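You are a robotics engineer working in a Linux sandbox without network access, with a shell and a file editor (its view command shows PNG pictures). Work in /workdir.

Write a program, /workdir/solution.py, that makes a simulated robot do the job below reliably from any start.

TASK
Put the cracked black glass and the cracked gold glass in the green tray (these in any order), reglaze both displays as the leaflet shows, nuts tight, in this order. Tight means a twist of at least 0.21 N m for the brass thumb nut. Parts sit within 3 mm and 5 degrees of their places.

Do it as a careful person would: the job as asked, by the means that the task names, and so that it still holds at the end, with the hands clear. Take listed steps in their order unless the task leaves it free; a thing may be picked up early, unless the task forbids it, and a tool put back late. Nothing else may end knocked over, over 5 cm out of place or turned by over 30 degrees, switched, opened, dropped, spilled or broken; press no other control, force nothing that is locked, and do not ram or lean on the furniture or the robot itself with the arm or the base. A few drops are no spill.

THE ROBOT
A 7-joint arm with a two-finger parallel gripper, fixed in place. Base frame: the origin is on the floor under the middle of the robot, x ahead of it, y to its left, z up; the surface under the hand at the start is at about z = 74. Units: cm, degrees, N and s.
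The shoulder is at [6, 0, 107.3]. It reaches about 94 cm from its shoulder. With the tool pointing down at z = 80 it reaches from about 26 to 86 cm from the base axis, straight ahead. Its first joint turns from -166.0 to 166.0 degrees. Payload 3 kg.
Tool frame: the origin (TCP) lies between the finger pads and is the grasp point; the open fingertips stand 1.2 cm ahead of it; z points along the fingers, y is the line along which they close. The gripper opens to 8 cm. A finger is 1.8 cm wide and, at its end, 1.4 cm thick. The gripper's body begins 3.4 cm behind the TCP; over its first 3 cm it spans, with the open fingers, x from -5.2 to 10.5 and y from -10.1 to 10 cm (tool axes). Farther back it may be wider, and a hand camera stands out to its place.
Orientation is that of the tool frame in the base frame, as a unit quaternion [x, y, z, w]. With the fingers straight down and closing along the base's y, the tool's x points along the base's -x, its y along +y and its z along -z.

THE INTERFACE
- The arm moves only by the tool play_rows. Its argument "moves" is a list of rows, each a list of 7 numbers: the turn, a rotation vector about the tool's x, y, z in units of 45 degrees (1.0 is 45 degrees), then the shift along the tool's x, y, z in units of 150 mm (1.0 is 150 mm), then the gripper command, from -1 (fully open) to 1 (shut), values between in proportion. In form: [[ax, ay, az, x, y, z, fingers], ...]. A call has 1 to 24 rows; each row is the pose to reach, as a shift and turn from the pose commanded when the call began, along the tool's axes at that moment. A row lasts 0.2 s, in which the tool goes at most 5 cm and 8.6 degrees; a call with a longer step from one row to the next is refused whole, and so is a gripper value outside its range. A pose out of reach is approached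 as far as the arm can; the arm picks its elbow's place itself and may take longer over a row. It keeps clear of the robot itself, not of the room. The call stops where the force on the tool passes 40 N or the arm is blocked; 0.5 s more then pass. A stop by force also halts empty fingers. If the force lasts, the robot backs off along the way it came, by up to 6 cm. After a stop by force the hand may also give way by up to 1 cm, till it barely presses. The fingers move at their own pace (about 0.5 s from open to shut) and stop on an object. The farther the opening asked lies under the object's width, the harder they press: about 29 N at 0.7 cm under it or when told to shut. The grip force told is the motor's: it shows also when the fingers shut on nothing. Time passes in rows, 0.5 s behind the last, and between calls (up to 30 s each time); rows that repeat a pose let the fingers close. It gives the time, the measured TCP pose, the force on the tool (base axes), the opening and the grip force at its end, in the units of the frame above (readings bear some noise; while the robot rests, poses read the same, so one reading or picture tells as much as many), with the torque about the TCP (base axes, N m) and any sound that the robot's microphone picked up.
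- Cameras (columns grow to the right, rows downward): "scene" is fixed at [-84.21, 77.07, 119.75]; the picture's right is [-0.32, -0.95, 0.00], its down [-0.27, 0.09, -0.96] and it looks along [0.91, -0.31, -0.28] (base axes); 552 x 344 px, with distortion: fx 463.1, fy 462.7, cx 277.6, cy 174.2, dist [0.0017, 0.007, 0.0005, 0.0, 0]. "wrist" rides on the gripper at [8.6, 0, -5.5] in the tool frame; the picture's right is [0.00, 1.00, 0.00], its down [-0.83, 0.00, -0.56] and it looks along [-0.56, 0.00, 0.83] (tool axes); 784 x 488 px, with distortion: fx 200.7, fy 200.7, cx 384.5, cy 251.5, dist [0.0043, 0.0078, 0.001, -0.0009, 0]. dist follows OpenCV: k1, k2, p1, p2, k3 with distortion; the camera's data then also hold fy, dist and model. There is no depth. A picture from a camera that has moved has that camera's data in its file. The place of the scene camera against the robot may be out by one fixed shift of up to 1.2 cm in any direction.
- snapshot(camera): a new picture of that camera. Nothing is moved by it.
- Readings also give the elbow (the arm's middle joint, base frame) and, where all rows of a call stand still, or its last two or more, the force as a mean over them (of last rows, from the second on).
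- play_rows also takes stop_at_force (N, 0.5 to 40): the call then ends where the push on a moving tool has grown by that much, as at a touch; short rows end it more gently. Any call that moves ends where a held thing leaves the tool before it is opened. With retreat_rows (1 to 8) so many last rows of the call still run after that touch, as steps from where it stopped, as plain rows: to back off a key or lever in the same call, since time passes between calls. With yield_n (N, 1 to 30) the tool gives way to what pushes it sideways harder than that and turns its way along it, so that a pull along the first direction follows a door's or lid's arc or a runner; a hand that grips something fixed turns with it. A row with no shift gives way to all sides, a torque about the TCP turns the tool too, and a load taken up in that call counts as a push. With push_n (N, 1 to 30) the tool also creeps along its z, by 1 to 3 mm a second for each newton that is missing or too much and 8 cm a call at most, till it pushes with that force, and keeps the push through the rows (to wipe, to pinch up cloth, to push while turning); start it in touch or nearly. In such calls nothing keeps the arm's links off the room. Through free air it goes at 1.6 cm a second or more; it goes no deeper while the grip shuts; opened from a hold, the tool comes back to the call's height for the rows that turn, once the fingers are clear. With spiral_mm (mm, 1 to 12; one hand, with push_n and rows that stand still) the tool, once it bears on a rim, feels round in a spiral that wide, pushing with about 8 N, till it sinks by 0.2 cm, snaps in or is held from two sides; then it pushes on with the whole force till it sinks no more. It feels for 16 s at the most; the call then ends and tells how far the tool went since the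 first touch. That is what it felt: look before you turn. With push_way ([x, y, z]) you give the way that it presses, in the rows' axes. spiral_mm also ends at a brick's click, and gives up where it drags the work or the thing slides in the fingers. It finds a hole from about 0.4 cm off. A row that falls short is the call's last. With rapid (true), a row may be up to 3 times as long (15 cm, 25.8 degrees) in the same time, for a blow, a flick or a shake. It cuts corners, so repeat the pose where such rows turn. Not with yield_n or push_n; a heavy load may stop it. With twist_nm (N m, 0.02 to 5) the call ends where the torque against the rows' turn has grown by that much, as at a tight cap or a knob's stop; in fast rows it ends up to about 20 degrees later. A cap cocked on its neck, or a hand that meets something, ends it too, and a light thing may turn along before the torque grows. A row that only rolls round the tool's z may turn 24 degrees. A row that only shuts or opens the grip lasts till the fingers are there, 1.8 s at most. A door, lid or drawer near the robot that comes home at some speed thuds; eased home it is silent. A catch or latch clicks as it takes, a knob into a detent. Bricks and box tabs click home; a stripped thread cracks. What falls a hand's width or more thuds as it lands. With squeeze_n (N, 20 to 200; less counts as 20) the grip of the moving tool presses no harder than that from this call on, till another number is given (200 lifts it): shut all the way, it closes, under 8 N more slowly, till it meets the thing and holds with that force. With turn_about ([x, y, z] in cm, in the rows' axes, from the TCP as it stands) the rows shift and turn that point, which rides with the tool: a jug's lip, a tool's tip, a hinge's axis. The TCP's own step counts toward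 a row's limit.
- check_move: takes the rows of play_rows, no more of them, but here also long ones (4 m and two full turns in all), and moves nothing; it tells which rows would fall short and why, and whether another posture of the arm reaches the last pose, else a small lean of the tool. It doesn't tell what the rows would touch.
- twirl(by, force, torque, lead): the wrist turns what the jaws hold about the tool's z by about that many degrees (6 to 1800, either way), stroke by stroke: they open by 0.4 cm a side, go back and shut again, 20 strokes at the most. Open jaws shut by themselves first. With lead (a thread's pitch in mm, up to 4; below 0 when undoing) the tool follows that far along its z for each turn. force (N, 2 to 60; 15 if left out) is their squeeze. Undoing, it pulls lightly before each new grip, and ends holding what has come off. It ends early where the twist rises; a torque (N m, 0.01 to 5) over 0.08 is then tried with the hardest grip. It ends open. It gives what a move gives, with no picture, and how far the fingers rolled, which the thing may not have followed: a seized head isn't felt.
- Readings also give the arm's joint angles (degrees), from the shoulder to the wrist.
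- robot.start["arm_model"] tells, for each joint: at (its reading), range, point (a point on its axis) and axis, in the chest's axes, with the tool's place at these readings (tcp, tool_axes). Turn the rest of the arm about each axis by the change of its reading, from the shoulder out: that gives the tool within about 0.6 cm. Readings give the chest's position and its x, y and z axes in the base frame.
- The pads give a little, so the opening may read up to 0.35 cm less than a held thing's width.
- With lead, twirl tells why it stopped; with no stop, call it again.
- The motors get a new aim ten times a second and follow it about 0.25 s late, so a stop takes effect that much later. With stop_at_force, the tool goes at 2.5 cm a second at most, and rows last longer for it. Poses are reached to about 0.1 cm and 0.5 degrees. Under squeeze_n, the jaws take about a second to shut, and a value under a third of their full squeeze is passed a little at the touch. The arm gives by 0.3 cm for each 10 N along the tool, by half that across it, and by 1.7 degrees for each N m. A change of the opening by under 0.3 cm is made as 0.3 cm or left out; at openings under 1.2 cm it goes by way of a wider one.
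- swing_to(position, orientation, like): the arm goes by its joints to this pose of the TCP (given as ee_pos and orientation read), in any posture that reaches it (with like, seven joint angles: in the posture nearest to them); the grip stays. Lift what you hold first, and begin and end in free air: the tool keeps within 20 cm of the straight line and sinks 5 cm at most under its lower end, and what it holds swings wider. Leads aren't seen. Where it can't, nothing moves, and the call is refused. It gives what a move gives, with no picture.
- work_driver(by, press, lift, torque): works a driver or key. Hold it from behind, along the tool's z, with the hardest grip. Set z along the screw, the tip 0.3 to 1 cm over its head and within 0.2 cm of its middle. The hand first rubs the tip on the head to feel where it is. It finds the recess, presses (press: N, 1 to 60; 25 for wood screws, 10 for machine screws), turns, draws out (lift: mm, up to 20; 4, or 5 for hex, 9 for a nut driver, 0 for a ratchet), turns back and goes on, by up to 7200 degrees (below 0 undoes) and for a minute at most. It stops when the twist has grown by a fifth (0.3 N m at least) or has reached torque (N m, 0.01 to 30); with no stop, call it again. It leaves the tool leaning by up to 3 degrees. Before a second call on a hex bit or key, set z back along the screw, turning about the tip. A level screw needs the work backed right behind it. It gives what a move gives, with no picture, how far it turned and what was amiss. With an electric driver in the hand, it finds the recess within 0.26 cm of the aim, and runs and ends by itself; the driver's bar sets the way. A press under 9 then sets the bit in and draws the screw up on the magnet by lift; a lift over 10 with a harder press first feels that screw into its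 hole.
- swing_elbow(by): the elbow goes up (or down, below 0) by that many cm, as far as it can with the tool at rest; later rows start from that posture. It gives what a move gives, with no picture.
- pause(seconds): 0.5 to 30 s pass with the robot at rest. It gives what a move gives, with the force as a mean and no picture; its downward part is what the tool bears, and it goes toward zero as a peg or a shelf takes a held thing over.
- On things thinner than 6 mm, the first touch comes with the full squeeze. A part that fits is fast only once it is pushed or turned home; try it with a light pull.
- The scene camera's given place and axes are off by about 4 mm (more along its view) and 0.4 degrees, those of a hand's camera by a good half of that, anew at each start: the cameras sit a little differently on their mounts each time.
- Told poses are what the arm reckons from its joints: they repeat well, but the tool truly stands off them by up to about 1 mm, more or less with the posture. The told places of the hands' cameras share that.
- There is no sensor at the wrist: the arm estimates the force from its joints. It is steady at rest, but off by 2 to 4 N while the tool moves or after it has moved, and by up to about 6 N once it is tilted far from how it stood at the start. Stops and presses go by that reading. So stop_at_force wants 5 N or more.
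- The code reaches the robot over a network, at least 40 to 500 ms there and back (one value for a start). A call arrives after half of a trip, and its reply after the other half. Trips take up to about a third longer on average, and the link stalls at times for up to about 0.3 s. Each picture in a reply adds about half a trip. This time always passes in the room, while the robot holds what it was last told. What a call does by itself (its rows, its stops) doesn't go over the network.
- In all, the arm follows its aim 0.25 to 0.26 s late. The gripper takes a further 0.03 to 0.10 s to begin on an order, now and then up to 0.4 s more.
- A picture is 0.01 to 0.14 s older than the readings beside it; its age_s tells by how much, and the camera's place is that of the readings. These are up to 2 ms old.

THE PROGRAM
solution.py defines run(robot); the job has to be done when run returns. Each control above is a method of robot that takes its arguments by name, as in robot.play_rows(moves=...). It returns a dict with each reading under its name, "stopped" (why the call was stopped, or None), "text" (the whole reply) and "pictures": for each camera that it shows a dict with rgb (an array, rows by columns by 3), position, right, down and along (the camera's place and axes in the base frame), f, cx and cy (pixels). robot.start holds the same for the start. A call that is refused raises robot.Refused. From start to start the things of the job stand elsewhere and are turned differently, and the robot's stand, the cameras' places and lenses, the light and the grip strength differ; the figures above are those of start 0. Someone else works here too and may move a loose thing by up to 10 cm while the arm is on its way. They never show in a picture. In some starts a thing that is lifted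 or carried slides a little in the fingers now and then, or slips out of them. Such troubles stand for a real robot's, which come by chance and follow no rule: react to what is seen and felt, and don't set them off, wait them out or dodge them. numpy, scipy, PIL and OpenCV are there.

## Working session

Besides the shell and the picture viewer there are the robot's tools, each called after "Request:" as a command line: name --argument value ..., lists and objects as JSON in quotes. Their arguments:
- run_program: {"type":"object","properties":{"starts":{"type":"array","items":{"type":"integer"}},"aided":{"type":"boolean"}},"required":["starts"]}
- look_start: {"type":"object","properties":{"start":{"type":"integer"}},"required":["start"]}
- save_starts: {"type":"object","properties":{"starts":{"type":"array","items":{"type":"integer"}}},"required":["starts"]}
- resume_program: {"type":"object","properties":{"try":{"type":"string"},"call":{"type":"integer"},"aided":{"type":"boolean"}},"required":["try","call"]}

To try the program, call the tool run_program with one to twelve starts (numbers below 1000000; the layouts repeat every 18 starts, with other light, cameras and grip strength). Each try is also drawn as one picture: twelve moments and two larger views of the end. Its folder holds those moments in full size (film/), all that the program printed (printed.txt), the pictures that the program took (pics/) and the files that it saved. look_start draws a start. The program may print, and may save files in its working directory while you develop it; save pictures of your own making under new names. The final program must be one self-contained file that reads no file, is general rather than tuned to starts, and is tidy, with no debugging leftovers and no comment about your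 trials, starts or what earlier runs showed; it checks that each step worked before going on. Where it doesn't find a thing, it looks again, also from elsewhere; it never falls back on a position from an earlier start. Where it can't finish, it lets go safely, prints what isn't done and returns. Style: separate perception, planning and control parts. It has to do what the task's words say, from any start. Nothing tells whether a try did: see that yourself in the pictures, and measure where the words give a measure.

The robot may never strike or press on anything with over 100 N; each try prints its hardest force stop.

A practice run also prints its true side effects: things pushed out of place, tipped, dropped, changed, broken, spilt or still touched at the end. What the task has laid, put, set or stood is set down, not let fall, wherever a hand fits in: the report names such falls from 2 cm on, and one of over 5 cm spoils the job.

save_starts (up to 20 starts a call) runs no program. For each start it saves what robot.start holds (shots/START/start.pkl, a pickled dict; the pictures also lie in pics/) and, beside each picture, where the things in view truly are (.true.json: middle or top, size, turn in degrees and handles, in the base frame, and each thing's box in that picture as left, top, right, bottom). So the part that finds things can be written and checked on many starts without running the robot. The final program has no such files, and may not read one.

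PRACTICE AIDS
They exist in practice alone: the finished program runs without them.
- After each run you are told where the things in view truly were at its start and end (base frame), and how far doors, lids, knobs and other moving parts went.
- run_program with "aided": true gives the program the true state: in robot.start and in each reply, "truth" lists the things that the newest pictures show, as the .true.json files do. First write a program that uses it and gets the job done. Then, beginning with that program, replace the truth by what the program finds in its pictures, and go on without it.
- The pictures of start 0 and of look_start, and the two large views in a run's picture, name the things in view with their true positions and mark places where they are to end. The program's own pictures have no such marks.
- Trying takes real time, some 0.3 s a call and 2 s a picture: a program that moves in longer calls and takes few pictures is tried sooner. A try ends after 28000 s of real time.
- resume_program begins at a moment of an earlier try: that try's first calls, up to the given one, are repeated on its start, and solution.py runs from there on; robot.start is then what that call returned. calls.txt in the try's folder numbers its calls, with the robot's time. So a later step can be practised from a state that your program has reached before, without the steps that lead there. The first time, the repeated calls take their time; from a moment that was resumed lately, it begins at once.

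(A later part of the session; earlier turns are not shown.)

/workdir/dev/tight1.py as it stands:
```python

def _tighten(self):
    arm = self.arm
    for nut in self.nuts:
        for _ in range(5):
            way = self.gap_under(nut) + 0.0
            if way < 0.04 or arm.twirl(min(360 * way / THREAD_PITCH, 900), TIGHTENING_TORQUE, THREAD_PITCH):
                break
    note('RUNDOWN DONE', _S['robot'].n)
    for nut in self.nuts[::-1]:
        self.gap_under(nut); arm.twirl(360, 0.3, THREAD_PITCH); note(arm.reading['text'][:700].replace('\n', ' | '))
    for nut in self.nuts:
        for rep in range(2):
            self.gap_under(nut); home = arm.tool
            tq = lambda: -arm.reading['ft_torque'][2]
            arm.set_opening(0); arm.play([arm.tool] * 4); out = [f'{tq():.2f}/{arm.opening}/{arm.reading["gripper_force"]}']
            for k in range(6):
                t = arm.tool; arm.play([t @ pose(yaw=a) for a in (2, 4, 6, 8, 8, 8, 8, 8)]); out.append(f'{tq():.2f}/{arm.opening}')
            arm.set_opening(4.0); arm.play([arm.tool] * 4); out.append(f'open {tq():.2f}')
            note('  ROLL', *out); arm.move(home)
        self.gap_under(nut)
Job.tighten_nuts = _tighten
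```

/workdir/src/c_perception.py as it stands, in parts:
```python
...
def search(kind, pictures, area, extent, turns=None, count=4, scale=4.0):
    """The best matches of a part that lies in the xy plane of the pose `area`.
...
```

Request:
run_program --starts '[2,4,5,6,8,10,11,12,13,15,16,17]' --aided true

```text
start 2: the program ran to its end; ended at 1108 s after 495 calls; force stops 0; side effects: none; picture: runs/027_start2/film.png
truly, at the start (base frame, cm): cracked black glass middle [6.7, 49.7, 76.8], turned -34.0 degrees; scrap top [27.3, 62.1, 74.4], turned -156.0 degrees; cracked gold glass middle [14.2, 44.5, 76.8], turned -34.0 degrees; bare display middle [5.8, 48.4, 76.6], turned -34.0 degrees; new white glass middle [39.5, 15.4, 76.6], turned -53.0 degrees; orange press pad middle [0.5, 56.5, 76.7], turned -42.0 degrees; black guide bar middle [47.3, 49.5, 74.7], turned -81.0 degrees; bare display middle [13.3, 43.2, 76.6], turned -34.0 degrees; new white glass middle [45.0, 8.1, 76.6], turned -53.0 degrees; orange press pad middle [13.2, 71.5, 76.7], turned -37.0 degrees; black guide bar middle [20.4, 30.3, 74.7], turned -16.0 degrees; clear press plate middle [66.1, 25.9, 75.7], turned 150.0 degrees; brass thumb nut middle [57.7, 16.3, 74.7], turned -131.0 degrees; brass thumb nut middle [50.9, 21.1, 74.7], turned 175.0 degrees; display rest middle [9.5, 45.8, 75.2], turned -34.0 degrees; green tray middle [27.3, 62.1, 75.2], turned -156.0 degrees
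truly, at the end (base frame, cm): cracked black glass middle [25.8, 61.6, 74.7], turned 24.0 degrees; scrap top [27.3, 62.1, 74.4], turned -156.0 degrees; cracked gold glass middle [28.7, 62.6, 74.5], turned 24.0 degrees; new white glass middle [38.6, 34.1, 76.9], turned -45.0 degrees; orange press pad middle [38.6, 34.1, 77.2], turned -46.0 degrees; black guide bar middle [40.2, 41.7, 76.7], turned -45.0 degrees; new white glass middle [32.7, 40.1, 76.9], turned -46.0 degrees; orange press pad middle [32.7, 40.1, 77.2], turned -46.0 degrees; black guide bar middle [31.0, 32.7, 76.7], turned 135.0 degrees; clear press plate middle [35.6, 37.1, 79.2], turned 135.0 degrees; brass thumb nut middle [28.7, 44.1, 79.0], turned -20.0 degrees; brass thumb nut middle [42.5, 30.2, 79.0], turned 158.0 degrees; bonding mould middle [35.6, 37.2, 76.8], turned -45.0 degrees; green tray middle [27.3, 62.1, 75.2], turned -156.0 degrees; display rest middle [9.5, 45.8, 75.2], turned -34.0 degrees; press pad rest middle [0.5, 56.6, 75.2], turned -42.0 degrees
Both displays are reglazed and the nuts are tight.

start 4: the program ran to its end; ended at 1169 s after 509 calls; force stops 0; side effects: none; picture: runs/027_start4/film.png
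truly, at the start (base frame, cm): cracked black glass middle [19.2, 62.4, 76.8], turned -46.0 degrees; scrap top [35.1, 70.6, 74.4], turned -45.0 degrees; cracked gold glass middle [25.5, 55.8, 76.8], turned -46.0 degrees; bare display middle [18.0, 61.3, 76.6], turned -46.0 degrees; new white glass middle [53.4, 29.3, 76.6], turned -32.0 degrees; orange press pad middle [8.9, 69.9, 76.7], turned -42.0 degrees; black guide bar middle [53.9, 59.6, 74.7], turned 142.0 degrees; bare display middle [24.4, 54.7, 76.6], turned -46.0 degrees; new white glass middle [61.2, 24.4, 76.6], turned -32.0 degrees; orange press pad middle [21.7, 78.8, 76.7], turned -67.0 degrees; black guide bar middle [32.4, 40.3, 74.7], turned 144.0 degrees; clear press plate middle [75.7, 35.2, 75.7], turned -52.0 degrees; brass thumb nut middle [48.4, 18.9, 74.7], turned 107.0 degrees; brass thumb nut middle [62.4, 7.7, 74.7], turned 105.0 degrees; bonding mould middle [46.2, 47.8, 76.8], turned -45.0 degrees; new glass rest middle [57.3, 26.9, 75.2], turned -32.0 degrees
truly, at the end (base frame, cm): cracked black glass middle [34.0, 71.6, 74.7], turned -45.0 degrees; scrap top [35.1, 70.6, 74.4], turned -45.0 degrees; cracked gold glass middle [36.3, 69.5, 74.5], turned -45.0 degrees; new white glass middle [49.2, 44.7, 76.9], turned -45.0 degrees; orange press pad middle [43.2, 50.8, 77.2], turned -45.0 degrees; black guide bar middle [50.7, 52.2, 76.7], turned -45.0 degrees; new white glass middle [43.3, 50.7, 76.9], turned -45.0 degrees; orange press pad middle [49.2, 44.9, 77.2], turned 135.0 degrees; black guide bar middle [41.7, 43.2, 76.7], turned 135.0 degrees; clear press plate middle [46.2, 47.7, 79.2], turned -45.0 degrees; brass thumb nut middle [53.1, 40.8, 79.0], turned -158.0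 degrees; brass thumb nut middle [39.3, 54.7, 79.0], turned -162.0 degrees; bonding mould middle [46.2, 47.8, 76.8], turned -45.0 degrees; green tray middle [35.1, 70.6, 75.2], turned -45.0 degrees; display rest middle [21.2, 58.0, 75.2], turned -46.0 degrees; leaflet middle [58.7, 79.2, 87.3], turned -35.0 degrees
Both displays are reglazed and the nuts are tight.

start 5: the program ran to its end; ended at 464 s after 247 calls; force stops 0; side effects: none; picture: runs/027_start5/film.png
truly, at the start (base frame, cm): cracked black glass middle [19.2, 53.1, 76.8], turned -51.0 degrees; scrap top [32.1, 63.7, 74.4], turned 51.0 degrees; cracked gold glass middle [25.0, 45.9, 76.8], turned -51.0 degrees; bare display middle [18.0, 52.1, 76.6], turned -51.0 degrees; new white glass middle [56.0, 21.9, 76.6], turned -60.0 degrees; orange press pad middle [11.8, 63.0, 76.7], turned -51.0 degrees; black guide bar middle [65.1, 44.0, 74.7], turned 152.0 degrees; bare display middle [23.8, 44.9, 76.6], turned -51.0 degrees; new white glass middle [60.6, 13.9, 76.6], turned -60.0 degrees; orange press pad middle [20.7, 74.2, 76.7], turned -53.0 degrees; black guide bar middle [39.2, 25.7, 74.7], turned 143.0 degrees; clear press plate middle [79.5, 27.9, 75.7], turned -128.0 degrees; brass thumb nut middle [68.5, 5.9, 74.7], turned -173.0 degrees; brass thumb nut middle [51.8, 8.2, 74.7], turned -101.0 degrees; display rest middle [20.9, 48.5, 75.2], turned -51.0 degrees; bonding mould middle [46.2, 40.7, 76.8], turned -45.0 degrees
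truly, at the end (base frame, cm): cracked black glass middle [31.1, 62.5, 74.7], turned 51.0 degrees; scrap top [32.1, 63.7, 74.4], turned 51.0 degrees; cracked gold glass middle [32.9, 64.9, 74.5], turned -129.0 degrees; bare display middle [43.3, 43.7, 76.7], turned -45.0 degrees; new white glass middle [49.2, 37.8, 76.9], turned -45.0 degrees; orange press pad middle [11.8, 63.0, 76.7], turned -51.0 degrees; black guide bar middle [50.7, 45.3, 76.7], turned -45.0 degrees; bare display middle [49.2, 37.7, 76.7], turned -45.0 degrees; new white glass middle [62.8, 8.7, 74.3], turned -52.0 degrees; orange press pad middle [20.7, 74.2, 76.7], turned -53.0 degrees; black guide bar middle [41.7, 36.3, 76.7], turned 135.0 degrees; clear press plate middle [79.5, 27.9, 75.7], turned -128.0 degrees; brass thumb nut middle [68.5, 5.9, 74.7], turned -173.0 degrees; brass thumb nut middle [51.8, 8.2, 74.7], turned -101.0 degrees; new glass rest middle [58.3, 17.9, 75.2], turned -60.0 degrees; bonding mould middle [46.2, 40.7, 76.8], turned -45.0 degrees
Stopped: the new white glass lies where the hand cannot take it. Not done: lay the new glasses; lay the press pads; set the press plate over the studs; put the nuts on the studs; tighten the nuts.

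start 6: the program ran to its end; ended at 712 s after 350 calls; force stops 0; side effects: none; picture: runs/027_start6/film.png
truly, at the start (base frame, cm): cracked black glass middle [11.0, 55.9, 76.8], turned -50.0 degrees; scrap top [26.5, 68.5, 74.4], turned -127.0 degrees; cracked gold glass middle [17.0, 48.9, 76.8], turned -50.0 degrees; bare display middle [9.8, 54.8, 76.6], turned -50.0 degrees; new white glass middle [44.2, 21.3, 76.6], turned -49.0 degrees; orange press pad middle [3.0, 65.0, 76.7], turned -17.0 degrees; black guide bar middle [50.0, 52.4, 74.7], turned 154.0 degrees; bare display middle [15.7, 47.8, 76.6], turned -50.0 degrees; new white glass middle [50.3, 14.4, 76.6], turned -49.0 degrees; orange press pad middle [16.8, 83.3, 76.7], turned -32.0 degrees; black guide bar middle [23.6, 33.6, 74.7], turned 138.0 degrees; clear press plate middle [59.4, 31.7, 75.7], turned -45.0 degrees; brass thumb nut middle [56.3, 11.1, 74.7], turned -49.0 degrees; brass thumb nut middle [73.4, 49.0, 74.7], turned 163.0 degrees; display rest middle [12.8, 51.3, 75.2], turned -50.0 degrees; press pad rest middle [3.0, 65.0, 75.2], turned -17.0 degrees
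truly, at the end (base frame, cm): cracked black glass middle [25.5, 67.3, 74.7], turned 53.0 degrees; scrap top [26.5, 68.5, 74.4], turned -127.0 degrees; cracked gold glass middle [27.4, 69.7, 74.5], turned 52.0 degrees; new white glass middle [38.6, 41.2, 76.9], turned -45.0 degrees; orange press pad middle [38.7, 41.2, 77.2], turned -45.0 degrees; black guide bar middle [40.2, 48.8, 76.7], turned -45.0 degrees; new white glass middle [32.6, 47.2, 76.9], turned -45.0 degrees; orange press pad middle [32.7, 47.1, 77.2], turned 135.0 degrees; black guide bar middle [31.1, 39.7, 76.7], turned 135.0 degrees; clear press plate middle [35.6, 44.2, 79.2], turned -45.0 degrees; brass thumb nut middle [42.6, 37.3, 79.6], turned -151.0 degrees; brass thumb nut middle [73.4, 49.0, 74.7], turned 163.0 degrees; bonding mould middle [35.6, 44.2, 76.8], turned -45.0 degrees; new glass rest middle [47.2, 17.9, 75.2], turned -49.0 degrees; display rest middle [12.8, 51.3, 75.2], turned -50.0 degrees; leaflet middle [55.9, 72.4, 87.3], turned -42.0 degrees
Stopped: the brass thumb nut lies where the hand cannot take it. Not done: put the nuts on the studs; tighten the nuts.

start 8: the program ran to its end; ended at 1227 s after 492 calls; force stops 0; side effects: none; picture: runs/027_start8/film.png
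truly, at the start (base frame, cm): cracked black glass middle [12.9, 54.8, 76.8], turned -39.0 degrees; scrap top [28.0, 63.6, 74.4], turned -45.0 degrees; cracked gold glass middle [20.0, 49.0, 76.8], turned -39.0 degrees; bare display middle [11.9, 53.6, 76.6], turned -39.0 degrees; new white glass middle [47.6, 22.8, 76.6], turned -49.0 degrees; orange press pad middle [2.0, 61.7, 76.7], turned -60.0 degrees; black guide bar middle [47.5, 56.6, 74.7], turned 176.0 degrees; bare display middle [19.0, 47.7, 76.6], turned -39.0 degrees; new white glass middle [53.6, 15.8, 76.6], turned -49.0 degrees; orange press pad middle [21.6, 77.9, 76.7], turned -54.0 degrees; black guide bar middle [25.3, 31.7, 74.7], turned -36.0 degrees; clear press plate middle [69.9, 32.2, 75.7], turned -55.0 degrees; brass thumb nut middle [60.6, 12.0, 74.7], turned -22.0 degrees; brass thumb nut middle [38.8, 17.2, 74.7], turned -44.0 degrees; display rest middle [15.4, 50.7, 75.2], turned -39.0 degrees; press pad rest middle [2.0, 61.7, 75.2], turned -60.0 degrees
truly, at the end (base frame, cm): cracked black glass middle [26.9, 64.6, 74.7], turned -44.0 degrees; scrap top [28.0, 63.6, 74.4], turned -45.0 degrees; cracked gold glass middle [29.1, 62.5, 74.5], turned -45.0 degrees; new white glass middle [42.1, 37.7, 76.9], turned -45.0 degrees; orange press pad middle [36.2, 43.7, 77.2], turned -45.0 degrees; black guide bar middle [43.7, 45.2, 76.7], turned -45.0 degrees; new white glass middle [36.2, 43.6, 76.9], turned -45.0 degrees; orange press pad middle [42.0, 37.8, 77.2], turned 135.0 degrees; black guide bar middle [34.6, 36.2, 76.7], turned 135.0 degrees; clear press plate middle [39.1, 40.7, 79.2], turned -46.0 degrees; brass thumb nut middle [32.2, 47.6, 79.0], turned 90.0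 degrees; brass thumb nut middle [46.0, 33.7, 79.0], turned -119.0 degrees; bonding mould middle [39.1, 40.7, 76.8], turned -45.0 degrees; green tray middle [28.0, 63.6, 75.2], turned -45.0 degrees; display rest middle [15.4, 50.7, 75.2], turned -39.0 degrees; press pad rest middle [21.6, 77.9, 75.2], turned -54.0 degrees
Both displays are reglazed and the nuts are tight.

start 10: the program ran to its end; ended at 1313 s after 476 calls; force stops 0; side effects: none; picture: runs/027_start10/film.png
truly, at the start (base frame, cm): cracked black glass middle [61.2, -1.6, 76.8], turned -138.0 degrees; scrap top [70.6, -21.0, 74.4], turned -135.0 degrees; cracked gold glass middle [54.4, -7.8, 76.8], turned -138.0 degrees; bare display middle [60.1, -0.4, 76.6], turned -138.0 degrees; new white glass middle [27.8, -38.1, 76.6], turned -129.0 degrees; orange press pad middle [70.1, 4.7, 76.7], turned -126.0 degrees; black guide bar middle [59.6, -46.6, 74.7], turned 30.0 degrees; bare display middle [53.3, -6.6, 76.6], turned -138.0 degrees; new white glass middle [22.0, -45.2, 76.6], turned -129.0 degrees; orange press pad middle [83.6, -10.9, 76.7], turned -112.0 degrees; black guide bar middle [40.5, -17.3, 74.7], turned 38.0 degrees; clear press plate middle [38.1, -59.5, 75.7], turned -114.0 degrees; brass thumb nut middle [18.5, -56.3, 74.7], turned -53.0 degrees; display rest middle [56.7, -3.5, 75.2], turned -138.0 degrees; press pad rest middle [70.1, 4.7, 75.2], turned -126.0 degrees; red tape gun middle [86.5, 9.6, 76.9], turned -35.0 degrees
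truly, at the end (base frame, cm): cracked black glass middle [72.1, -20.3, 74.7], turned -135.0 degrees; scrap top [70.6, -21.0, 74.4], turned -135.0 degrees; cracked gold glass middle [69.5, -22.0, 74.5], turned -135.0 degrees; new white glass middle [44.7, -35.1, 76.9], turned -135.0 degrees; orange press pad middle [50.7, -29.3, 77.2], turned -135.0 degrees; black guide bar middle [52.3, -36.6, 76.7], turned -135.0 degrees; new white glass middle [50.8, -29.1, 76.9], turned -135.0 degrees; orange press pad middle [44.7, -35.0, 77.2], turned -135.0 degrees; black guide bar middle [43.3, -27.5, 76.7], turned 45.0 degrees; clear press plate middle [47.7, -32.1, 79.2], turned -135.0 degrees; brass thumb nut middle [40.8, -39.0, 79.0], turned -153.0 degrees; brass thumb nut middle [54.7, -25.2, 79.0], turned 44.0 degrees; bonding mould middle [47.8, -32.1, 76.8], turned -135.0 degrees; green tray middle [70.6, -21.0, 75.2], turned -135.0 degrees; display rest middle [56.7, -3.5, 75.2], turned -138.0 degrees; press pad rest middle [83.6, -10.8, 75.2], turned -112.0 degrees
Both displays are reglazed and the nuts are tight.

start 11: the program ran to its end; ended at 130 s after 63 calls; force stops 0; side effects: none; picture: runs/027_start11/film.png
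truly, at the start (base frame, cm): cracked black glass middle [27.0, 65.1, 76.8], turned -41.0 degrees; scrap top [42.2, 74.5, 74.4], turned -47.0 degrees; cracked gold glass middle [33.9, 59.2, 76.8], turned -41.0 degrees; bare display middle [25.9, 63.9, 76.6], turned -41.0 degrees; new white glass middle [52.1, 27.7, 76.6], turned -46.0 degrees; orange press pad middle [9.2, 66.7, 76.7], turned -79.0 degrees; black guide bar middle [57.4, 61.0, 74.7], turned -54.0 degrees; bare display middle [32.9, 57.9, 76.6], turned -41.0 degrees; new white glass middle [58.5, 21.2, 76.6], turned -46.0 degrees; orange press pad middle [24.9, 79.1, 76.7], turned -56.0 degrees; black guide bar middle [37.0, 34.5, 74.7], turned 137.0 degrees; clear press plate middle [75.4, 33.4, 75.7], turned -96.0 degrees; brass thumb nut middle [59.4, 11.2, 74.7], turned -82.0 degrees; brass thumb nut middle [66.2, 19.1, 74.7], turned 50.0 degrees; bonding mould middle [46.2, 47.8, 76.8], turned -45.0 degrees; display rest middle [29.4, 60.9, 75.2], turned -41.0 degrees
truly, at the end (base frame, cm): cracked black glass middle [27.0, 65.1, 76.8], turned -41.0 degrees; scrap top [42.2, 74.5, 74.4], turned -47.0 degrees; cracked gold glass middle [34.2, 59.1, 76.8], turned -42.0 degrees; bare display middle [25.9, 63.9, 76.6], turned -41.0 degrees; new white glass middle [52.1, 27.7, 76.6], turned -46.0 degrees; orange press pad middle [9.2, 66.7, 76.7], turned -79.0 degrees; black guide bar middle [57.4, 61.0, 74.7], turned -54.0 degrees; bare display middle [32.9, 57.9, 76.6], turned -41.0 degrees; new white glass middle [58.5, 21.2, 76.6], turned -46.0 degrees; orange press pad middle [24.9, 79.1, 76.7], turned -56.0 degrees; black guide bar middle [37.0, 34.5, 74.7], turned 137.0 degrees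; clear press plate middle [75.4, 33.4, 75.7], turned -96.0 degrees; brass thumb nut middle [59.4, 11.2, 74.7], turned -82.0 degrees; brass thumb nut middle [66.2, 19.1, 74.7], turned 50.0 degrees; display rest middle [29.4, 60.9, 75.2], turned -41.0 degrees; bonding mould middle [46.2, 47.8, 76.8], turned -45.0 degrees
Stopped: the cracked gold glass lies where the hand cannot take it. Not done: put the cracked glasses in the tray; lay the displays on their beds; set the guide bars on their dowels; lay the new glasses; lay the press pads; set the press plate over the studs; put the nuts on the studs; tighten the nuts.

start 12: the program ran to its end; ended at 1060 s after 477 calls; force stops 0; side effects: none; picture: runs/027_start12/film.png
truly, at the start (base frame, cm): cracked black glass middle [15.4, 60.8, 76.8], turned -46.0 degrees; scrap top [31.1, 66.0, 74.4], turned -72.0 degrees; cracked gold glass middle [21.8, 54.2, 76.8], turned -46.0 degrees; bare display middle [14.2, 59.7, 76.6], turned -46.0 degrees; new white glass middle [55.6, 22.1, 76.6], turned -38.0 degrees; orange press pad middle [8.5, 68.9, 76.7], turned -59.0 degrees; black guide bar middle [55.2, 58.1, 74.7], turned -61.0 degrees; bare display middle [20.6, 53.1, 76.6], turned -46.0 degrees; new white glass middle [62.8, 16.4, 76.6], turned -38.0 degrees; orange press pad middle [21.2, 81.4, 76.7], turned -44.0 degrees; black guide bar middle [28.9, 37.3, 74.7], turned 139.0 degrees; clear press plate middle [70.5, 35.2, 75.7], turned -57.0 degrees; brass thumb nut middle [46.2, 23.5, 74.7], turned 52.0 degrees; brass thumb nut middle [36.4, 20.8, 74.7], turned -86.0 degrees; new glass rest middle [59.2, 19.2, 75.2], turned -38.0 degrees; bonding mould middle [42.7, 44.3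, 76.8], turned -45.0 degrees
truly, at the end (base frame, cm): cracked black glass middle [31.6, 64.7, 74.7], turned -72.0 degrees; scrap top [31.1, 66.0, 74.4], turned -72.0 degrees; cracked gold glass middle [30.5, 67.5, 74.5], turned 107.0 degrees; new white glass middle [45.7, 41.2, 76.9], turned -45.0 degrees; orange press pad middle [45.6, 41.2, 77.2], turned -45.0 degrees; black guide bar middle [47.2, 48.7, 76.7], turned -45.0 degrees; new white glass middle [39.7, 47.2, 76.9], turned -45.0 degrees; orange press pad middle [39.7, 47.2, 77.2], turned 135.0 degrees; black guide bar middle [38.2, 39.7, 76.7], turned 135.0 degrees; clear press plate middle [42.7, 44.2, 79.2], turned -46.0 degrees; brass thumb nut middle [49.6, 37.3, 79.0], turned -3.0 degrees; brass thumb nut middle [35.8, 51.2, 79.0], turned -110.0 degrees; bonding mould middle [42.7, 44.2, 76.8], turned -45.0 degrees; green tray middle [31.1, 66.0, 75.2], turned -72.0 degrees; display rest middle [17.4, 56.4, 75.2], turned -46.0 degrees; press pad rest middle [8.5, 68.9, 75.2], turned -59.0 degrees
Both displays are reglazed and the nuts are tight.

start 13: the program ran to its end; ended at 253 s after 151 calls; force stops 0; side effects: none; picture: runs/027_start13/film.png
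truly, at the start (base frame, cm): cracked black glass middle [43.1, 34.0, 76.8], turned -87.0 degrees; scrap top [59.9, 27.3, 74.4], turned 88.0 degrees; cracked gold glass middle [43.7, 24.8, 76.8], turned -87.0 degrees; bare display middle [41.5, 33.9, 76.6], turned -87.0 degrees; new white glass middle [46.6, -17.6, 76.6], turned -86.0 degrees; orange press pad middle [38.4, 43.3, 76.7], turned -89.0 degrees; black guide bar middle [65.1, 3.2, 74.7], turned -101.0 degrees; bare display middle [42.1, 24.7, 76.6], turned -87.0 degrees; new white glass middle [47.2, -26.8, 76.6], turned -86.0 degrees; orange press pad middle [56.7, 47.1, 76.7], turned -98.0 degrees; black guide bar middle [33.7, 3.6, 74.7], turned 95.0 degrees; clear press plate middle [68.7, -24.9, 75.7], turned -179.0 degrees; brass thumb nut middle [44.4, -34.9, 74.7], turned 15.0 degrees; brass thumb nut middle [33.9, -20.5, 74.7], turned 90.0 degrees; bonding mould middle [51.5, 6.1, 76.8], turned -90.0 degrees; new glass rest middle [46.9, -22.2, 75.2], turned -86.0 degrees
truly, at the end (base frame, cm): cracked black glass middle [59.7, 25.9, 74.7], turned -92.0 degrees; scrap top [59.9, 27.3, 74.4], turned 88.0 degrees; cracked gold glass middle [60.0, 28.8, 74.5], turned -92.0 degrees; bare display middle [51.5, 10.3, 76.7], turned -89.0 degrees; new white glass middle [46.6, -17.6, 76.6], turned -86.0 degrees; orange press pad middle [38.4, 43.3, 76.7], turned -89.0 degrees; black guide bar middle [65.1, 3.2, 74.7], turned -101.0 degrees; bare display middle [51.5, 1.9, 76.7], turned -90.0 degrees; new white glass middle [47.2, -26.8, 76.6], turned -86.0 degrees; orange press pad middle [56.7, 47.1, 76.7], turned -98.0 degrees; black guide bar middle [45.2, 6.1, 76.7], turned 90.0 degrees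; clear press plate middle [68.7, -24.9, 75.7], turned -179.0 degrees; brass thumb nut middle [44.4, -34.9, 74.7], turned 15.0 degrees; brass thumb nut middle [33.9, -20.5, 74.7], turned 90.0 degrees; bonding mould middle [51.5, 6.1, 76.8], turned -90.0 degrees; display rest middle [41.8, 29.3, 75.2], turned -87.0 degrees
Stopped: the black guide bar lies where the hand cannot take it. Not done: set the guide bars on their dowels; lay the new glasses; lay the press pads; set the press plate over the studs; put the nuts on the studs; tighten the nuts.

start 15: the program ran to its end; ended at 1252 s after 575 calls; force stops 0; side effects: none; picture: runs/027_start15/film.png
truly, at the start (base frame, cm): cracked black glass middle [21.6, 59.0, 76.8], turned -47.0 degrees; scrap top [37.6, 66.3, 74.4], turned -45.0 degrees; cracked gold glass middle [27.9, 52.3, 76.8], turned -47.0 degrees; bare display middle [20.4, 57.9, 76.6], turned -47.0 degrees; new white glass middle [53.7, 23.0, 76.6], turned -45.0 degrees; orange press pad middle [16.5, 67.9, 76.7], turned -51.0 degrees; black guide bar middle [62.9, 50.5, 74.7], turned -43.0 degrees; bare display middle [26.7, 51.2, 76.6], turned -47.0 degrees; new white glass middle [60.3, 16.5, 76.6], turned -45.0 degrees; orange press pad middle [31.0, 83.1, 76.7], turned -42.0 degrees; black guide bar middle [38.9, 33.3, 74.7], turned 120.0 degrees; clear press plate middle [77.3, 31.6, 75.7], turned -96.0 degrees; brass thumb nut middle [68.7, 14.7, 74.7], turned 112.0 degrees; brass thumb nut middle [66.9, 7.9, 74.7], turned -60.0 degrees; new glass rest middle [57.0, 19.8, 75.2], turned -45.0 degrees
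truly, at the end (base frame, cm): cracked black glass middle [36.4, 67.4, 74.7], turned -45.0 degrees; scrap top [37.6, 66.3, 74.4], turned -45.0 degrees; cracked gold glass middle [38.6, 65.2, 74.5], turned -45.0 degrees; new white glass middle [52.7, 41.2, 76.9], turned -45.0 degrees; orange press pad middle [52.7, 41.3, 77.2], turned -45.0 degrees; black guide bar middle [54.3, 48.7, 76.7], turned -45.0 degrees; new white glass middle [46.8, 47.2, 76.9], turned -45.0 degrees; orange press pad middle [46.8, 47.1, 77.2], turned 135.0 degrees; black guide bar middle [45.2, 39.7, 76.7], turned 135.0 degrees; clear press plate middle [49.7, 44.2, 79.2], turned -45.0 degrees; brass thumb nut middle [56.7, 37.3, 79.0], turned 171.0 degrees; brass thumb nut middle [42.8, 51.2, 79.0], turned 44.0 degrees; bonding mould middle [49.7, 44.2, 76.8], turned -45.0 degrees; green tray middle [37.6, 66.3, 75.2], turned -45.0 degrees; display rest middle [23.6, 54.6, 75.2], turned -47.0 degrees; leaflet middle [67.1, 72.1, 87.3], turned -37.0 degrees
Both displays are reglazed and the nuts are tight.

start 16: the program ran to its end; ended at 240 s after 155 calls; force stops 0; side effects: none; picture: runs/027_start16/film.png
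truly, at the start (base frame, cm): cracked black glass middle [9.5, 57.2, 76.8], turned -50.0 degrees; scrap top [25.1, 69.7, 74.4], turned -43.0 degrees; cracked gold glass middle [15.4, 50.1, 76.8], turned -50.0 degrees; bare display middle [8.3, 56.2, 76.6], turned -50.0 degrees; new white glass middle [40.8, 21.0, 76.6], turned -31.0 degrees; orange press pad middle [-0.4, 61.9, 76.7], turned -36.0 degrees; black guide bar middle [49.5, 56.4, 74.7], turned 109.0 degrees; bare display middle [14.2, 49.1, 76.6], turned -50.0 degrees; new white glass middle [48.7, 16.3, 76.6], turned -31.0 degrees; orange press pad middle [9.3, 75.3, 76.7], turned -71.0 degrees; black guide bar middle [28.9, 32.3, 74.7], turned 140.0 degrees; clear press plate middle [61.4, 31.6, 75.7], turned -45.0 degrees; brass thumb nut middle [57.0, 13.2, 74.7], turned -40.0 degrees; brass thumb nut middle [52.6, 9.0, 74.7], turned 116.0 degrees; new glass rest middle [44.7, 18.6, 75.2], turned -31.0 degrees; bonding mould middle [35.6, 44.3, 76.8], turned -45.0 degrees
truly, at the end (base frame, cm): cracked black glass middle [24.0, 70.7, 74.7], turned -43.0 degrees; scrap top [25.1, 69.7, 74.4], turned -43.0 degrees; cracked gold glass middle [26.3, 68.7, 74.5], turned -43.0 degrees; bare display middle [32.6, 47.2, 76.7], turned -45.0 degrees; new white glass middle [40.8, 21.0, 76.6], turned -31.0 degrees; orange press pad middle [-0.4, 61.9, 76.7], turned -36.0 degrees; black guide bar middle [49.5, 56.4, 74.7], turned 109.0 degrees; bare display middle [38.6, 41.3, 76.7], turned -45.0 degrees; new white glass middle [48.7, 16.3, 76.6], turned -31.0 degrees; orange press pad middle [9.3, 75.3, 76.7], turned -71.0 degrees; black guide bar middle [31.1, 39.8, 76.7], turned 135.0 degrees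; clear press plate middle [61.4, 31.6, 75.7], turned -45.0 degrees; brass thumb nut middle [57.0, 13.2, 74.7], turned -40.0 degrees; brass thumb nut middle [52.6, 9.0, 74.7], turned 116.0 degrees; bonding mould middle [35.6, 44.3, 76.8], turned -45.0 degrees; display rest middle [11.2, 52.6, 75.2], turned -50.0 degrees
Stopped: the black guide bar lies where the hand cannot take it. Not done: set the guide bars on their dowels; lay the new glasses; lay the press pads; set the press plate over the studs; put the nuts on the studs; tighten the nuts.

start 17: the program ran to its end; ended at 1107 s after 475 calls; force stops 0; side effects: none; picture: runs/027_start17/film.png
truly, at the start (base frame, cm): cracked black glass middle [14.9, 58.5, 76.8], turned -42.0 degrees; scrap top [31.6, 67.1, 74.4], turned -45.0 degrees; cracked gold glass middle [21.7, 52.3, 76.8], turned -42.0 degrees; bare display middle [13.8, 57.3, 76.6], turned -42.0 degrees; new white glass middle [48.6, 24.2, 76.6], turned -45.0 degrees; orange press pad middle [6.1, 64.1, 76.7], turned -53.0 degrees; black guide bar middle [57.3, 54.0, 74.7], turned -68.0 degrees; bare display middle [20.6, 51.2, 76.6], turned -42.0 degrees; new white glass middle [55.2, 17.7, 76.6], turned -45.0 degrees; orange press pad middle [24.9, 81.3, 76.7], turned -32.0 degrees; black guide bar middle [35.1, 32.1, 74.7], turned 136.0 degrees; clear press plate middle [68.6, 33.0, 75.7], turned 90.0 degrees; brass thumb nut middle [42.8, 15.5, 74.7], turned 99.0 degrees; brass thumb nut middle [62.3, 10.6, 74.7], turned 27.0 degrees; bonding mould middle [42.7, 44.3, 76.8], turned -45.0 degrees; display rest middle [17.2, 54.3, 75.2], turned -42.0 degrees
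truly, at the end (base frame, cm): cracked black glass middle [30.5, 68.1, 74.7], turned -45.0 degrees; scrap top [31.6, 67.1, 74.4], turned -45.0 degrees; cracked gold glass middle [32.7, 66.0, 74.5], turned -45.0 degrees; new white glass middle [45.7, 41.2, 76.9], turned -45.0 degrees; orange press pad middle [39.8, 47.3, 77.2], turned -45.0 degrees; black guide bar middle [47.3, 48.8, 76.7], turned -45.0 degrees; new white glass middle [39.8, 47.2, 76.9], turned -45.0 degrees; orange press pad middle [45.7, 41.3, 77.2], turned 135.0 degrees; black guide bar middle [38.2, 39.7, 76.7], turned 135.0 degrees; clear press plate middle [42.7, 44.2, 79.2], turned 135.0 degrees; brass thumb nut middle [49.6, 37.3, 79.0], turned 30.0 degrees; brass thumb nut middle [35.8, 51.2, 79.0], turned 150.0 degrees; bonding mould middle [42.7, 44.2, 76.8], turned -45.0 degrees; green tray middle [31.6, 67.1, 75.2], turned -45.0 degrees; display rest middle [17.2, 54.3, 75.2], turned -42.0 degrees; press pad rest middle [24.9, 81.3, 75.2], turned -32.0 degrees
Both displays are reglazed and the nuts are tight.
```

```bash
cd /workdir
for s in 2 4 8 10 12 15 17; do echo == $s; sed -n '/RUNDOWN/,$p' runs/027_start$s/trace.txt | grep -E "ROLL|twirl|RUNDOWN" | cut -c1-150; done; sed -n '/RUNDOWN/,$p' runs/027_start2/trace.txt | sed -n 4p; grep -h "^stock" runs/027_*/trace.txt | sed 's/.*leaflets//' | cut -c1-80
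```

```text
== 2
RUNDOWN DONE 401
  #407 twirl 360 rolled 360.0 strokes 6 z79.98 q7 -107.4 t928.9 
  #415 twirl 360 rolled 360.0 strokes 3 z79.91 q7 119.3 t961.6 
  ROLL -0.20/2.89/25.7 0.08/2.93 0.09/2.93 0.17/2.89 -0.06/2.89 0.08/2.93 0.04/2.93 open 0.06
  ROLL -0.09/2.89/25.9 -0.06/2.93 0.06/2.93 0.24/2.85 -0.21/2.89 -0.00/2.93 0.27/2.93 open 0.16
  ROLL -0.05/2.93/25.7 -0.04/2.93 0.09/2.85 -0.20/2.89 -0.07/2.93 0.02/2.93 -0.03/2.85 open 0.11
  ROLL 0.13/2.93/26.0 -0.01/2.93 0.09/2.85 -0.24/2.89 -0.06/2.93 0.05/2.93 -0.07/2.85 open -0.00
== 4
RUNDOWN DONE 418
  #424 twirl 360 rolled 360.0 strokes 4 z79.91 q7 102.6 t988.5 
  #432 twirl 360 rolled 360.0 strokes 4 z79.85 q7 -30.6 t1031.6 
  ROLL -0.07/2.91/26.9 -0.39/2.86 -0.51/2.86 -0.20/2.94 -0.02/2.94 -0.11/2.86 -0.56/2.89 open -0.20
  ROLL -0.11/2.94/26.6 -0.03/2.91 -0.57/2.86 -0.07/2.91 -0.30/2.94 0.10/2.89 -0.26/2.86 open -0.22
  ROLL 0.04/2.89/27.0 -0.38/2.86 -0.42/2.94 -0.23/2.94 -0.03/2.86 -0.42/2.89 -0.33/2.94 open -0.16
  ROLL -0.23/2.89/27.2 -0.57/2.86 -0.24/2.94 -0.20/2.94 -0.18/2.89 -0.44/2.89 -0.34/2.94 open -0.28
== 8
RUNDOWN DONE 398
  #404 twirl 360 rolled 30.0 strokes 2 z79.96 q7 74.3 t1012.6 the twist at the wrist rose to the torque asked for
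  #412 twirl 360 rolled 360.0 strokes 4 z79.97 q7 118.3 t1059.3 
  ROLL 0.19/2.86/33.4 -0.28/2.92 -0.23/2.92 -0.00/2.89 -0.29/2.86 -0.14/2.92 -0.19/2.92 open -0.01
  ROLL -0.16/2.86/32.8 -0.14/2.92 -0.21/2.92 0.03/2.89 -0.09/2.86 -0.29/2.92 0.25/2.92 open 0.07
  ROLL -0.16/2.86/32.9 -0.43/2.92 -0.17/2.92 -0.05/2.86 -0.27/2.89 -0.27/2.94 -0.27/2.92 open -0.10
  ROLL -0.24/2.86/33.3 -0.12/2.92 -0.24/2.92 0.08/2.86 -0.50/2.89 -0.27/2.94 0.04/2.92 open 0.03
== 10
RUNDOWN DONE 385
  #391 twirl 360 rolled 27.0 strokes 2 z79.93 q7 22.9 t1084.5 the twist at the wrist rose to the torque asked for
  #399 twirl 360 rolled 184.0 strokes 6 z79.84 q7 -36.0 t1143.4 the twist at the wrist rose to the torque asked for
  ROLL -0.54/2.86/43.3 -0.14/2.92 0.04/2.92 -0.23/2.86 -0.50/2.86 -0.24/2.92 0.05/2.89 open -0.05
  ROLL -0.29/2.86/44.1 -0.15/2.92 -0.01/2.92 0.17/2.86 -0.45/2.86 -0.14/2.92 -0.12/2.89 open -0.05
  ROLL -0.09/2.92/44.0 -0.02/2.86 -0.33/2.86 -0.46/2.89 -0.29/2.92 -0.04/2.86 -0.53/2.86 open -0.03
  ROLL -0.04/2.92/44.2 -0.13/2.86 -0.49/2.86 -0.54/2.89 -0.32/2.92 0.27/2.86 -0.41/2.86 open -0.02
== 12
RUNDOWN DONE 386
  #392 twirl 360 rolled 64.0 strokes 3 z79.88 q7 -38.7 t887.0 the twist at the wrist rose to the torque asked for
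  #400 twirl 360 rolled 205.0 strokes 4 z79.89 q7 -2.3 t924.9 the twist at the wrist rose to the torque asked for
  ROLL -0.35/2.86/34.1 -0.34/2.9 -0.20/2.92 -0.15/2.89 -0.19/2.86 -0.34/2.91 -0.30/2.92 open -0.18
  ROLL -0.26/2.86/33.5 -0.28/2.89 -0.38/2.92 -0.09/2.9 -0.34/2.86 -0.47/2.91 -0.30/2.92 open -0.25
  ROLL -0.20/2.92/34.3 -0.04/2.89 -0.48/2.86 -0.33/2.92 -0.40/2.92 -0.16/2.87 -0.50/2.86 open -0.20
  ROLL -0.17/2.92/34.3 -0.24/2.89 -0.43/2.86 -0.43/2.91 -0.24/2.92 0.05/2.87 -0.71/2.86 open -0.29
== 15
RUNDOWN DONE 484
  #490 twirl 360 rolled 360.0 strokes 4 z80.06 q7 -3.9 t1088.4 
  #498 twirl 360 rolled 11.0 strokes 2 z80.03 q7 -6.2 t1112.2 the twist at the wrist rose to the torque asked for
  ROLL 0.08/2.84/37.4 -0.57/2.84 -0.43/2.88 -0.38/2.92 -0.07/2.92 -0.10/2.84 -0.23/2.88 open -0.09
  ROLL -0.15/2.92/37.5 -0.12/2.88 -0.42/2.84 -0.45/2.92 -0.23/2.92 0.11/2.84 -0.39/2.88 open -0.06
  ROLL -0.49/2.88/37.0 -0.41/2.92 -0.32/2.92 0.04/2.88 -0.17/2.84 -0.57/2.88 -0.10/2.92 open -0.03
  ROLL 0.06/2.84/37.1 -0.47/2.84 -0.15/2.92 -0.10/2.92 0.01/2.84 -0.25/2.88 -0.44/2.92 open -0.17
== 17
RUNDOWN DONE 384
  #390 twirl 360 rolled 62.0 strokes 3 z79.96 q7 -51.3 t942.1 the twist at the wrist rose to the torque asked for
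  #398 twirl 360 rolled 41.0 strokes 2 z79.91 q7 -44.1 t968.6 the twist at the wrist rose to the torque asked for
  ROLL -0.31/2.87/43.4 -0.18/2.91 0.11/2.89 -0.15/2.85 -0.51/2.89 -0.31/2.92 -0.09/2.87 open -0.01
  ROLL -0.36/2.87/43.8 -0.05/2.91 -0.17/2.89 -0.32/2.85 -0.27/2.88 -0.13/2.92 -0.08/2.87 open -0.14
  ROLL -0.19/2.87/43.9 -0.56/2.91 -0.29/2.9 -0.12/2.85 -0.67/2.87 -0.16/2.92 -0.10/2.88 open -0.02
  ROLL -0.36/2.87/44.2 -0.22/2.91 -0.21/2.9 -0.11/2.85 -0.34/2.88 -0.36/2.92 0.01/2.89 open -0.06
t: 928.9 | ee_pos: [28.69, 44.07, 79.98] | orientation: [0.997, 0.078, -0.001, -0.001] | wrist_force: [0.6, 1.5, -0.6] | mean force: [0.12, 0.96, -0.67] | ft_torque: [-0.16, -0.06, -0.09] | grip_width: 4.45 | gripper_force: 0.1 | joint angles: [33.6, 24.6, 25.5, 136.2, -26.3, 23.6, -107.4] | elbow: [20.6, 13.99, 132.9] | chest position: [0.01, 0.02, 107.3] | chest axes: [[1.0, 0.0, 0.0], [0.0, 1.0, 0.0], [0.0, 0.0, 1.0]] | fingers rolled: 360.0 | strokes: 6
 (-0.50 26.00 -2.00 y0.0 t0.0,0.0) (-85.00 26.00 -2.00 y-1.5 t0.0,0.0)
 (-2.00 26.00 -2.00 y-1.5 t0.0,0.0) (-85.00 26.50 -2.00 y-1.5 t0.0,0.0)
 (-0.50 26.50 -2.00 y0.0 t0.0,0.0) (-85.00 26.50 -2.00 y-1.5 t0.0,0.0)
 (-7.50 21.00 -2.00 y-3.0 t0.0,0.0) (-85.00 26.00 -2.00 y0.0 t0.0,0.0)
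 (-7.00 22.50 -2.00 y7.5 t0.0,0.0) (-85.00 26.00 -2.00 y-1.5 t0.0,0.0)
 (-4.50 26.00 -2.00 y-1.5 t0.0,0.0) (-85.00 25.50 -2.00 y1.5 t0.0,0.0)
 (-0.50 26.00 -2.00 y0.0 t0.0,0.0) (-85.00 26.00 -2.00 y-1.5 t0.0,0.0)
 (1.50 25.50 -2.00 y0.0 t0.0,0.0) (-85.00 25.50 -2.00 y0.0 t0.0,0.0)
 (-12.00 21.50 -2.00 y10.5 t0.0,0.0) (-85.00 26.00 -2.00 y-0.0 t0.0,0.0)
 (-1.50 25.50 -2.00 y-4.5 t0.0,0.0) (-85.00 25.50 -2.00 y-0.0 t0.0,0.0)
 (-4.50 25.00 -2.00 y3.0 t0.0,0.0) (-85.00 26.00 -2.00 y-0.0 t0.0,0.0)
 (-0.50 26.00 -2.00 y-1.5 t0.0,0.0) (-85.00 26.00 -2.00 y-1.5 t0.0,0.0)
```

```bash
cd /workdir && grep -il -E "crack[s ]|thud|sound" runs/027_*/calls.txt; sed -n 400,402p runs/027_start2/calls.txt | cut -c1-200; echo == 5; tail -22 runs/027_start5/trace.txt | cut -c1-150; echo == 11; tail -n +4 runs/027_start11/trace.txt | cut -c1-150;  echo == 6; sed -n 3p runs/027_start6/trace.txt | cut -c1-100; tail -4 runs/027_start6/trace.txt | cut -c1-150; for s in 13 16; do sed -n 3p runs/027_start$s/trace.txt | sed 's/.*leaflets//'; tail -3 runs/027_start$s/trace.txt | head -1; done
```

```text
400 877.6 s play_rows
401 879.0 s play_rows
402 879.1 s snapshot
== 5
  #197 measure_hold (-0.06 6.43 1.08 y179.9 t-0.3,0.1) m0.72 moved 0.01/0.2 err[-0.03 -0.07] hold[0.03 0.05 1.52]
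  #200 measure_hold (-0.02 6.47 1.46 y179.9 t-0.3,-0.0) m0.76 moved 0.01/0.1 err[ 0.03 -0.07] hold[0.03 0.05 1.53]
  #205 measure_hold (-0.11 6.37 0.52 y-179.9 t-0.5,-0.5) m0.48 moved 0.07/0.9 err[-0.01  0.01] hold[0.01 0.05 1.46]
  #208 check        (-0.08 6.41 -0.06 y-179.9 t-0.4,-0.0) m0.68 moved 0.08/0.5 err[0.04 0.02]
new white glass at (20.28 -6.42 0.43 y-15.5 t-0.1,-0.0) t=389.8 #208
  #211 refresh      (20.24 -6.39 0.49 y-15.5 t-0.0,-0.0) m0.97 moved 0.05/0.1 err[0.04 0.  ]
  grasp h90 [ 0.    2.   -0.75] lean 0 open 7.2
  #217 refresh      (20.23 -6.38 0.49 y-15.5 t-0.1,0.0) m0.93 moved 0.02/0.1 err[0.04 0.02]
  #221 measure_hold (4.13 0.07 4.88 y-0.0 t-0.2,-0.2) m0.96 moved 0.04/0.1 err[ 0.03 -0.03] hold[2.03 0.03 0.47]
  #223 measure_hold (4.17 -0.00 1.78 y0.4 t-0.1,-0.2) m0.99 moved 0.00/0.1 err[ 0.   -0.01] hold[2.03 0.03 0.47]
  #228 measure_hold (4.15 0.05 0.88 y0.3 t-0.1,-0.3) m0.98 moved 0.01/0.0 err[0.02 0.04] hold[2.02 0.03 0.47]
  #231 check        (4.16 0.04 0.84 y0.4 t-0.0,0.1) m0.99 moved 0.06/0.4 err[0.03 0.02]
new white glass at (29.16 -8.87 0.44 y-15.5 t-0.0,0.1) t=432.0 #231
  #234 refresh      (29.10 -8.84 0.49 y-15.6 t0.0,0.0) m0.98 moved 0.07/0.1 err[-0.03  0.  ]
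  grasp h90 [-0.    2.   -0.75] lean 0 open 7.2
  #240 refresh      (29.11 -8.82 0.48 y-15.6 t-0.1,-0.0) m0.95 moved 0.02/0.1 err[-0.02  0.01]
  #242 STOP lift<pick<transfer: in row 3: the held thing left the tool; the commanded pose is  F=[1.7, 0.7, 0.6] w=4.88
  put_back holding=False
  LOOK_FOR new white glass #242
   found (34.35 -10.97 -1.85 y-6.9 t-0.0,3.1)
  put_back holding=False
real 420s cpu 18s pictures 76
== 11
cracked gold glass at (-16.68 -0.48 0.65 y4.3 t0.0,-0.0) t=52.1 #28
  #30 refresh      (-16.74 -0.66 0.73 y4.3 t-0.0,-0.0) m0.71 moved 0.20/0.0 err[ 0.03 -0.02]
  grasp h90 [ 0.   2.8 -0.8] lean 12 open 7.2
  #36 refresh      (-16.74 -0.69 0.74 y4.4 t-0.1,0.0) m0.69 moved 0.05/0.1 err[ 0.01 -0.04]
  #41 measure_hold (-23.07 16.30 6.34 y177.7 t-0.4,0.0) m0.78 moved 0.05/0.3 err[0.04 0.06] hold[2.99 0.03 0.96]
  #42 refresh      (-21.69 15.88 -1.91 y177.9 t0.0,0.0) m0.38 moved 0.36/0.3 err[-0.08 -0.11]
  LOOK_FOR green tray #42
   found (-22.46 16.90 -2.70 y91.2 t3.8,2.2)
  put_back holding=True
  LOOK_FOR cracked gold glass #58
   found (-16.50 -0.43 0.67 y3.2 t-0.0,-0.0)
  put_back holding=False
real 150s cpu 14s pictures 26
== 6
stock tray glass glass pad pad glass bar bar nut nut plate glass leaflets (-4.50 25.00 -2.00 y3.0 t0
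  #349 check        (9.85 -0.01 2.73 y149.7 t1.4,1.0) m0.97 moved 0.33/1.5 err[-0.04 -0.  ]
brass thumb nut at (23.50 29.92 -1.99 y24.0 t0.0,-0.0) t=707.6 #349
  put_back holding=False
real 668s cpu 21s pictures 101
 (-7.50 21.00 -2.00 y-3.0 t0.0,0.0) (-85.00 26.00 -2.00 y0.0 t0.0,0.0)
black guide bar at (2.90 13.56 -2.02 y168.4 t0.0,0.0) t=249.0 #150
 (-4.50 26.00 -2.00 y-1.5 t0.0,0.0) (-85.00 25.50 -2.00 y1.5 t0.0,0.0)
black guide bar at (1.27 18.46 -2.09 y-26.4 t-0.0,-0.0) t=236.2 #154
```

```bash
cd /workdir && cat > dev/st.py <<'EOF'
# per-run digest: for each transfer, events worth knowing
import sys,re,glob
for d in sorted(sum((glob.glob(f'/workdir/runs/{a}*') for a in sys.argv[1:]),[]),key=lambda d:(d.split('/')[-1][:3],int(d.split('start')[-1]))):
    try: L=open(d+'/trace.txt').read().split('\n')
    except OSError: continue
    out=[];cur=None
    for l in L:
        m=re.match(r'(\w[\w ]+) at \(',l)
        if m: cur=dict(n=m[1].split()[-2][:3]+m[1].split()[-1][:2],ev='',z=None); out.append(cur); continue
        if cur is None: continue
        if 'grasp h' in l:
            cur['z']=None; g=re.search(r'(-?[\d.]+) *\] lean (\d+)',l); cur['ev']+='g'+(f'L{g[2]}' if g[2]!='0' else '')
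        if 'grasp NONE' in l: cur['ev']+='N'
        if 'left the tool' in l: cur['ev']+='[DROP]'
        elif 'STOP' in l: cur['ev']+='[40N]' if 'limit' in l else 's'
        if 'SPIRAL' in l: cur['ev']+='@'
        if 'SHORT' in l: cur['ev']+='[short]'
        if 'put_back holding=True' in l: cur['ev']+='P'
        if 'LOOK_FOR' in l and 'display' not in l or 'LOOK_FOR' in l and 'bar' in cur['n']: cur['ev']+='F'
        m=re.search(r'hold\[(.*)\]',l)
        if m:
            z=float(m[1].split()[2]); cur['ev']+='.'
            if cur['z'] is not None and abs(z-cur['z'])>.2: cur['ev']+=f'({z-cur["z"]:+.1f})'
            cur['z']=z
    print(d.split('/')[-1],' '.join(o['n']+':'+o['ev'].replace('g...','',1) for o in out if o['ev']!='g...'),L[-2][:12])
EOF
python3 dev/st.py 027
```

```text
027_start2 blagl:. guiba:g..s... whigl:g..s... prepl:g..s@. thunu:g..s. thunu:g..s. real 1331s c
027_start4 guiba:NF guiba:Fg... prepa:gL6... thunu:g..s. real 1335s c
027_start5 golgl:gF guiba:(+0.2).(-0.2).s... whigl:g[DROP]F real 420s cp
027_start6 guiba:g[DROP]FgL6[DROP]F prepa:gL12... thunu: real 668s cp
027_start8 bardi:g[DROP]F whigl:g..s... thunu:g..s. real 1435s c
027_start10 blagl:. bardi:NF guiba:gL24... thunu:g..s. real 1396s c
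027_start11 golgl:gL12.FPF real 150s cp
027_start12 guiba:gL12... whigl:g..s... prepa:gL12... real 1237s c
027_start13 guiba: real 239s cp
027_start15 golgl:gF bardi:.....Fg... bardi:NF guiba:NF guiba:.. whigl:g..s... whigl:g..s... prepa:gL24... prepl:g..s@. thunu:g..s.F thunu:g..s. real 1359s c
027_start16 bardi:g..(+0.3).. guiba: real 243s cp
027_start17 bardi:NF guiba:(-1.0).(+0.9).s. prepa:gL12... thunu:g..s. thunu:g..s. real 1260s c
```

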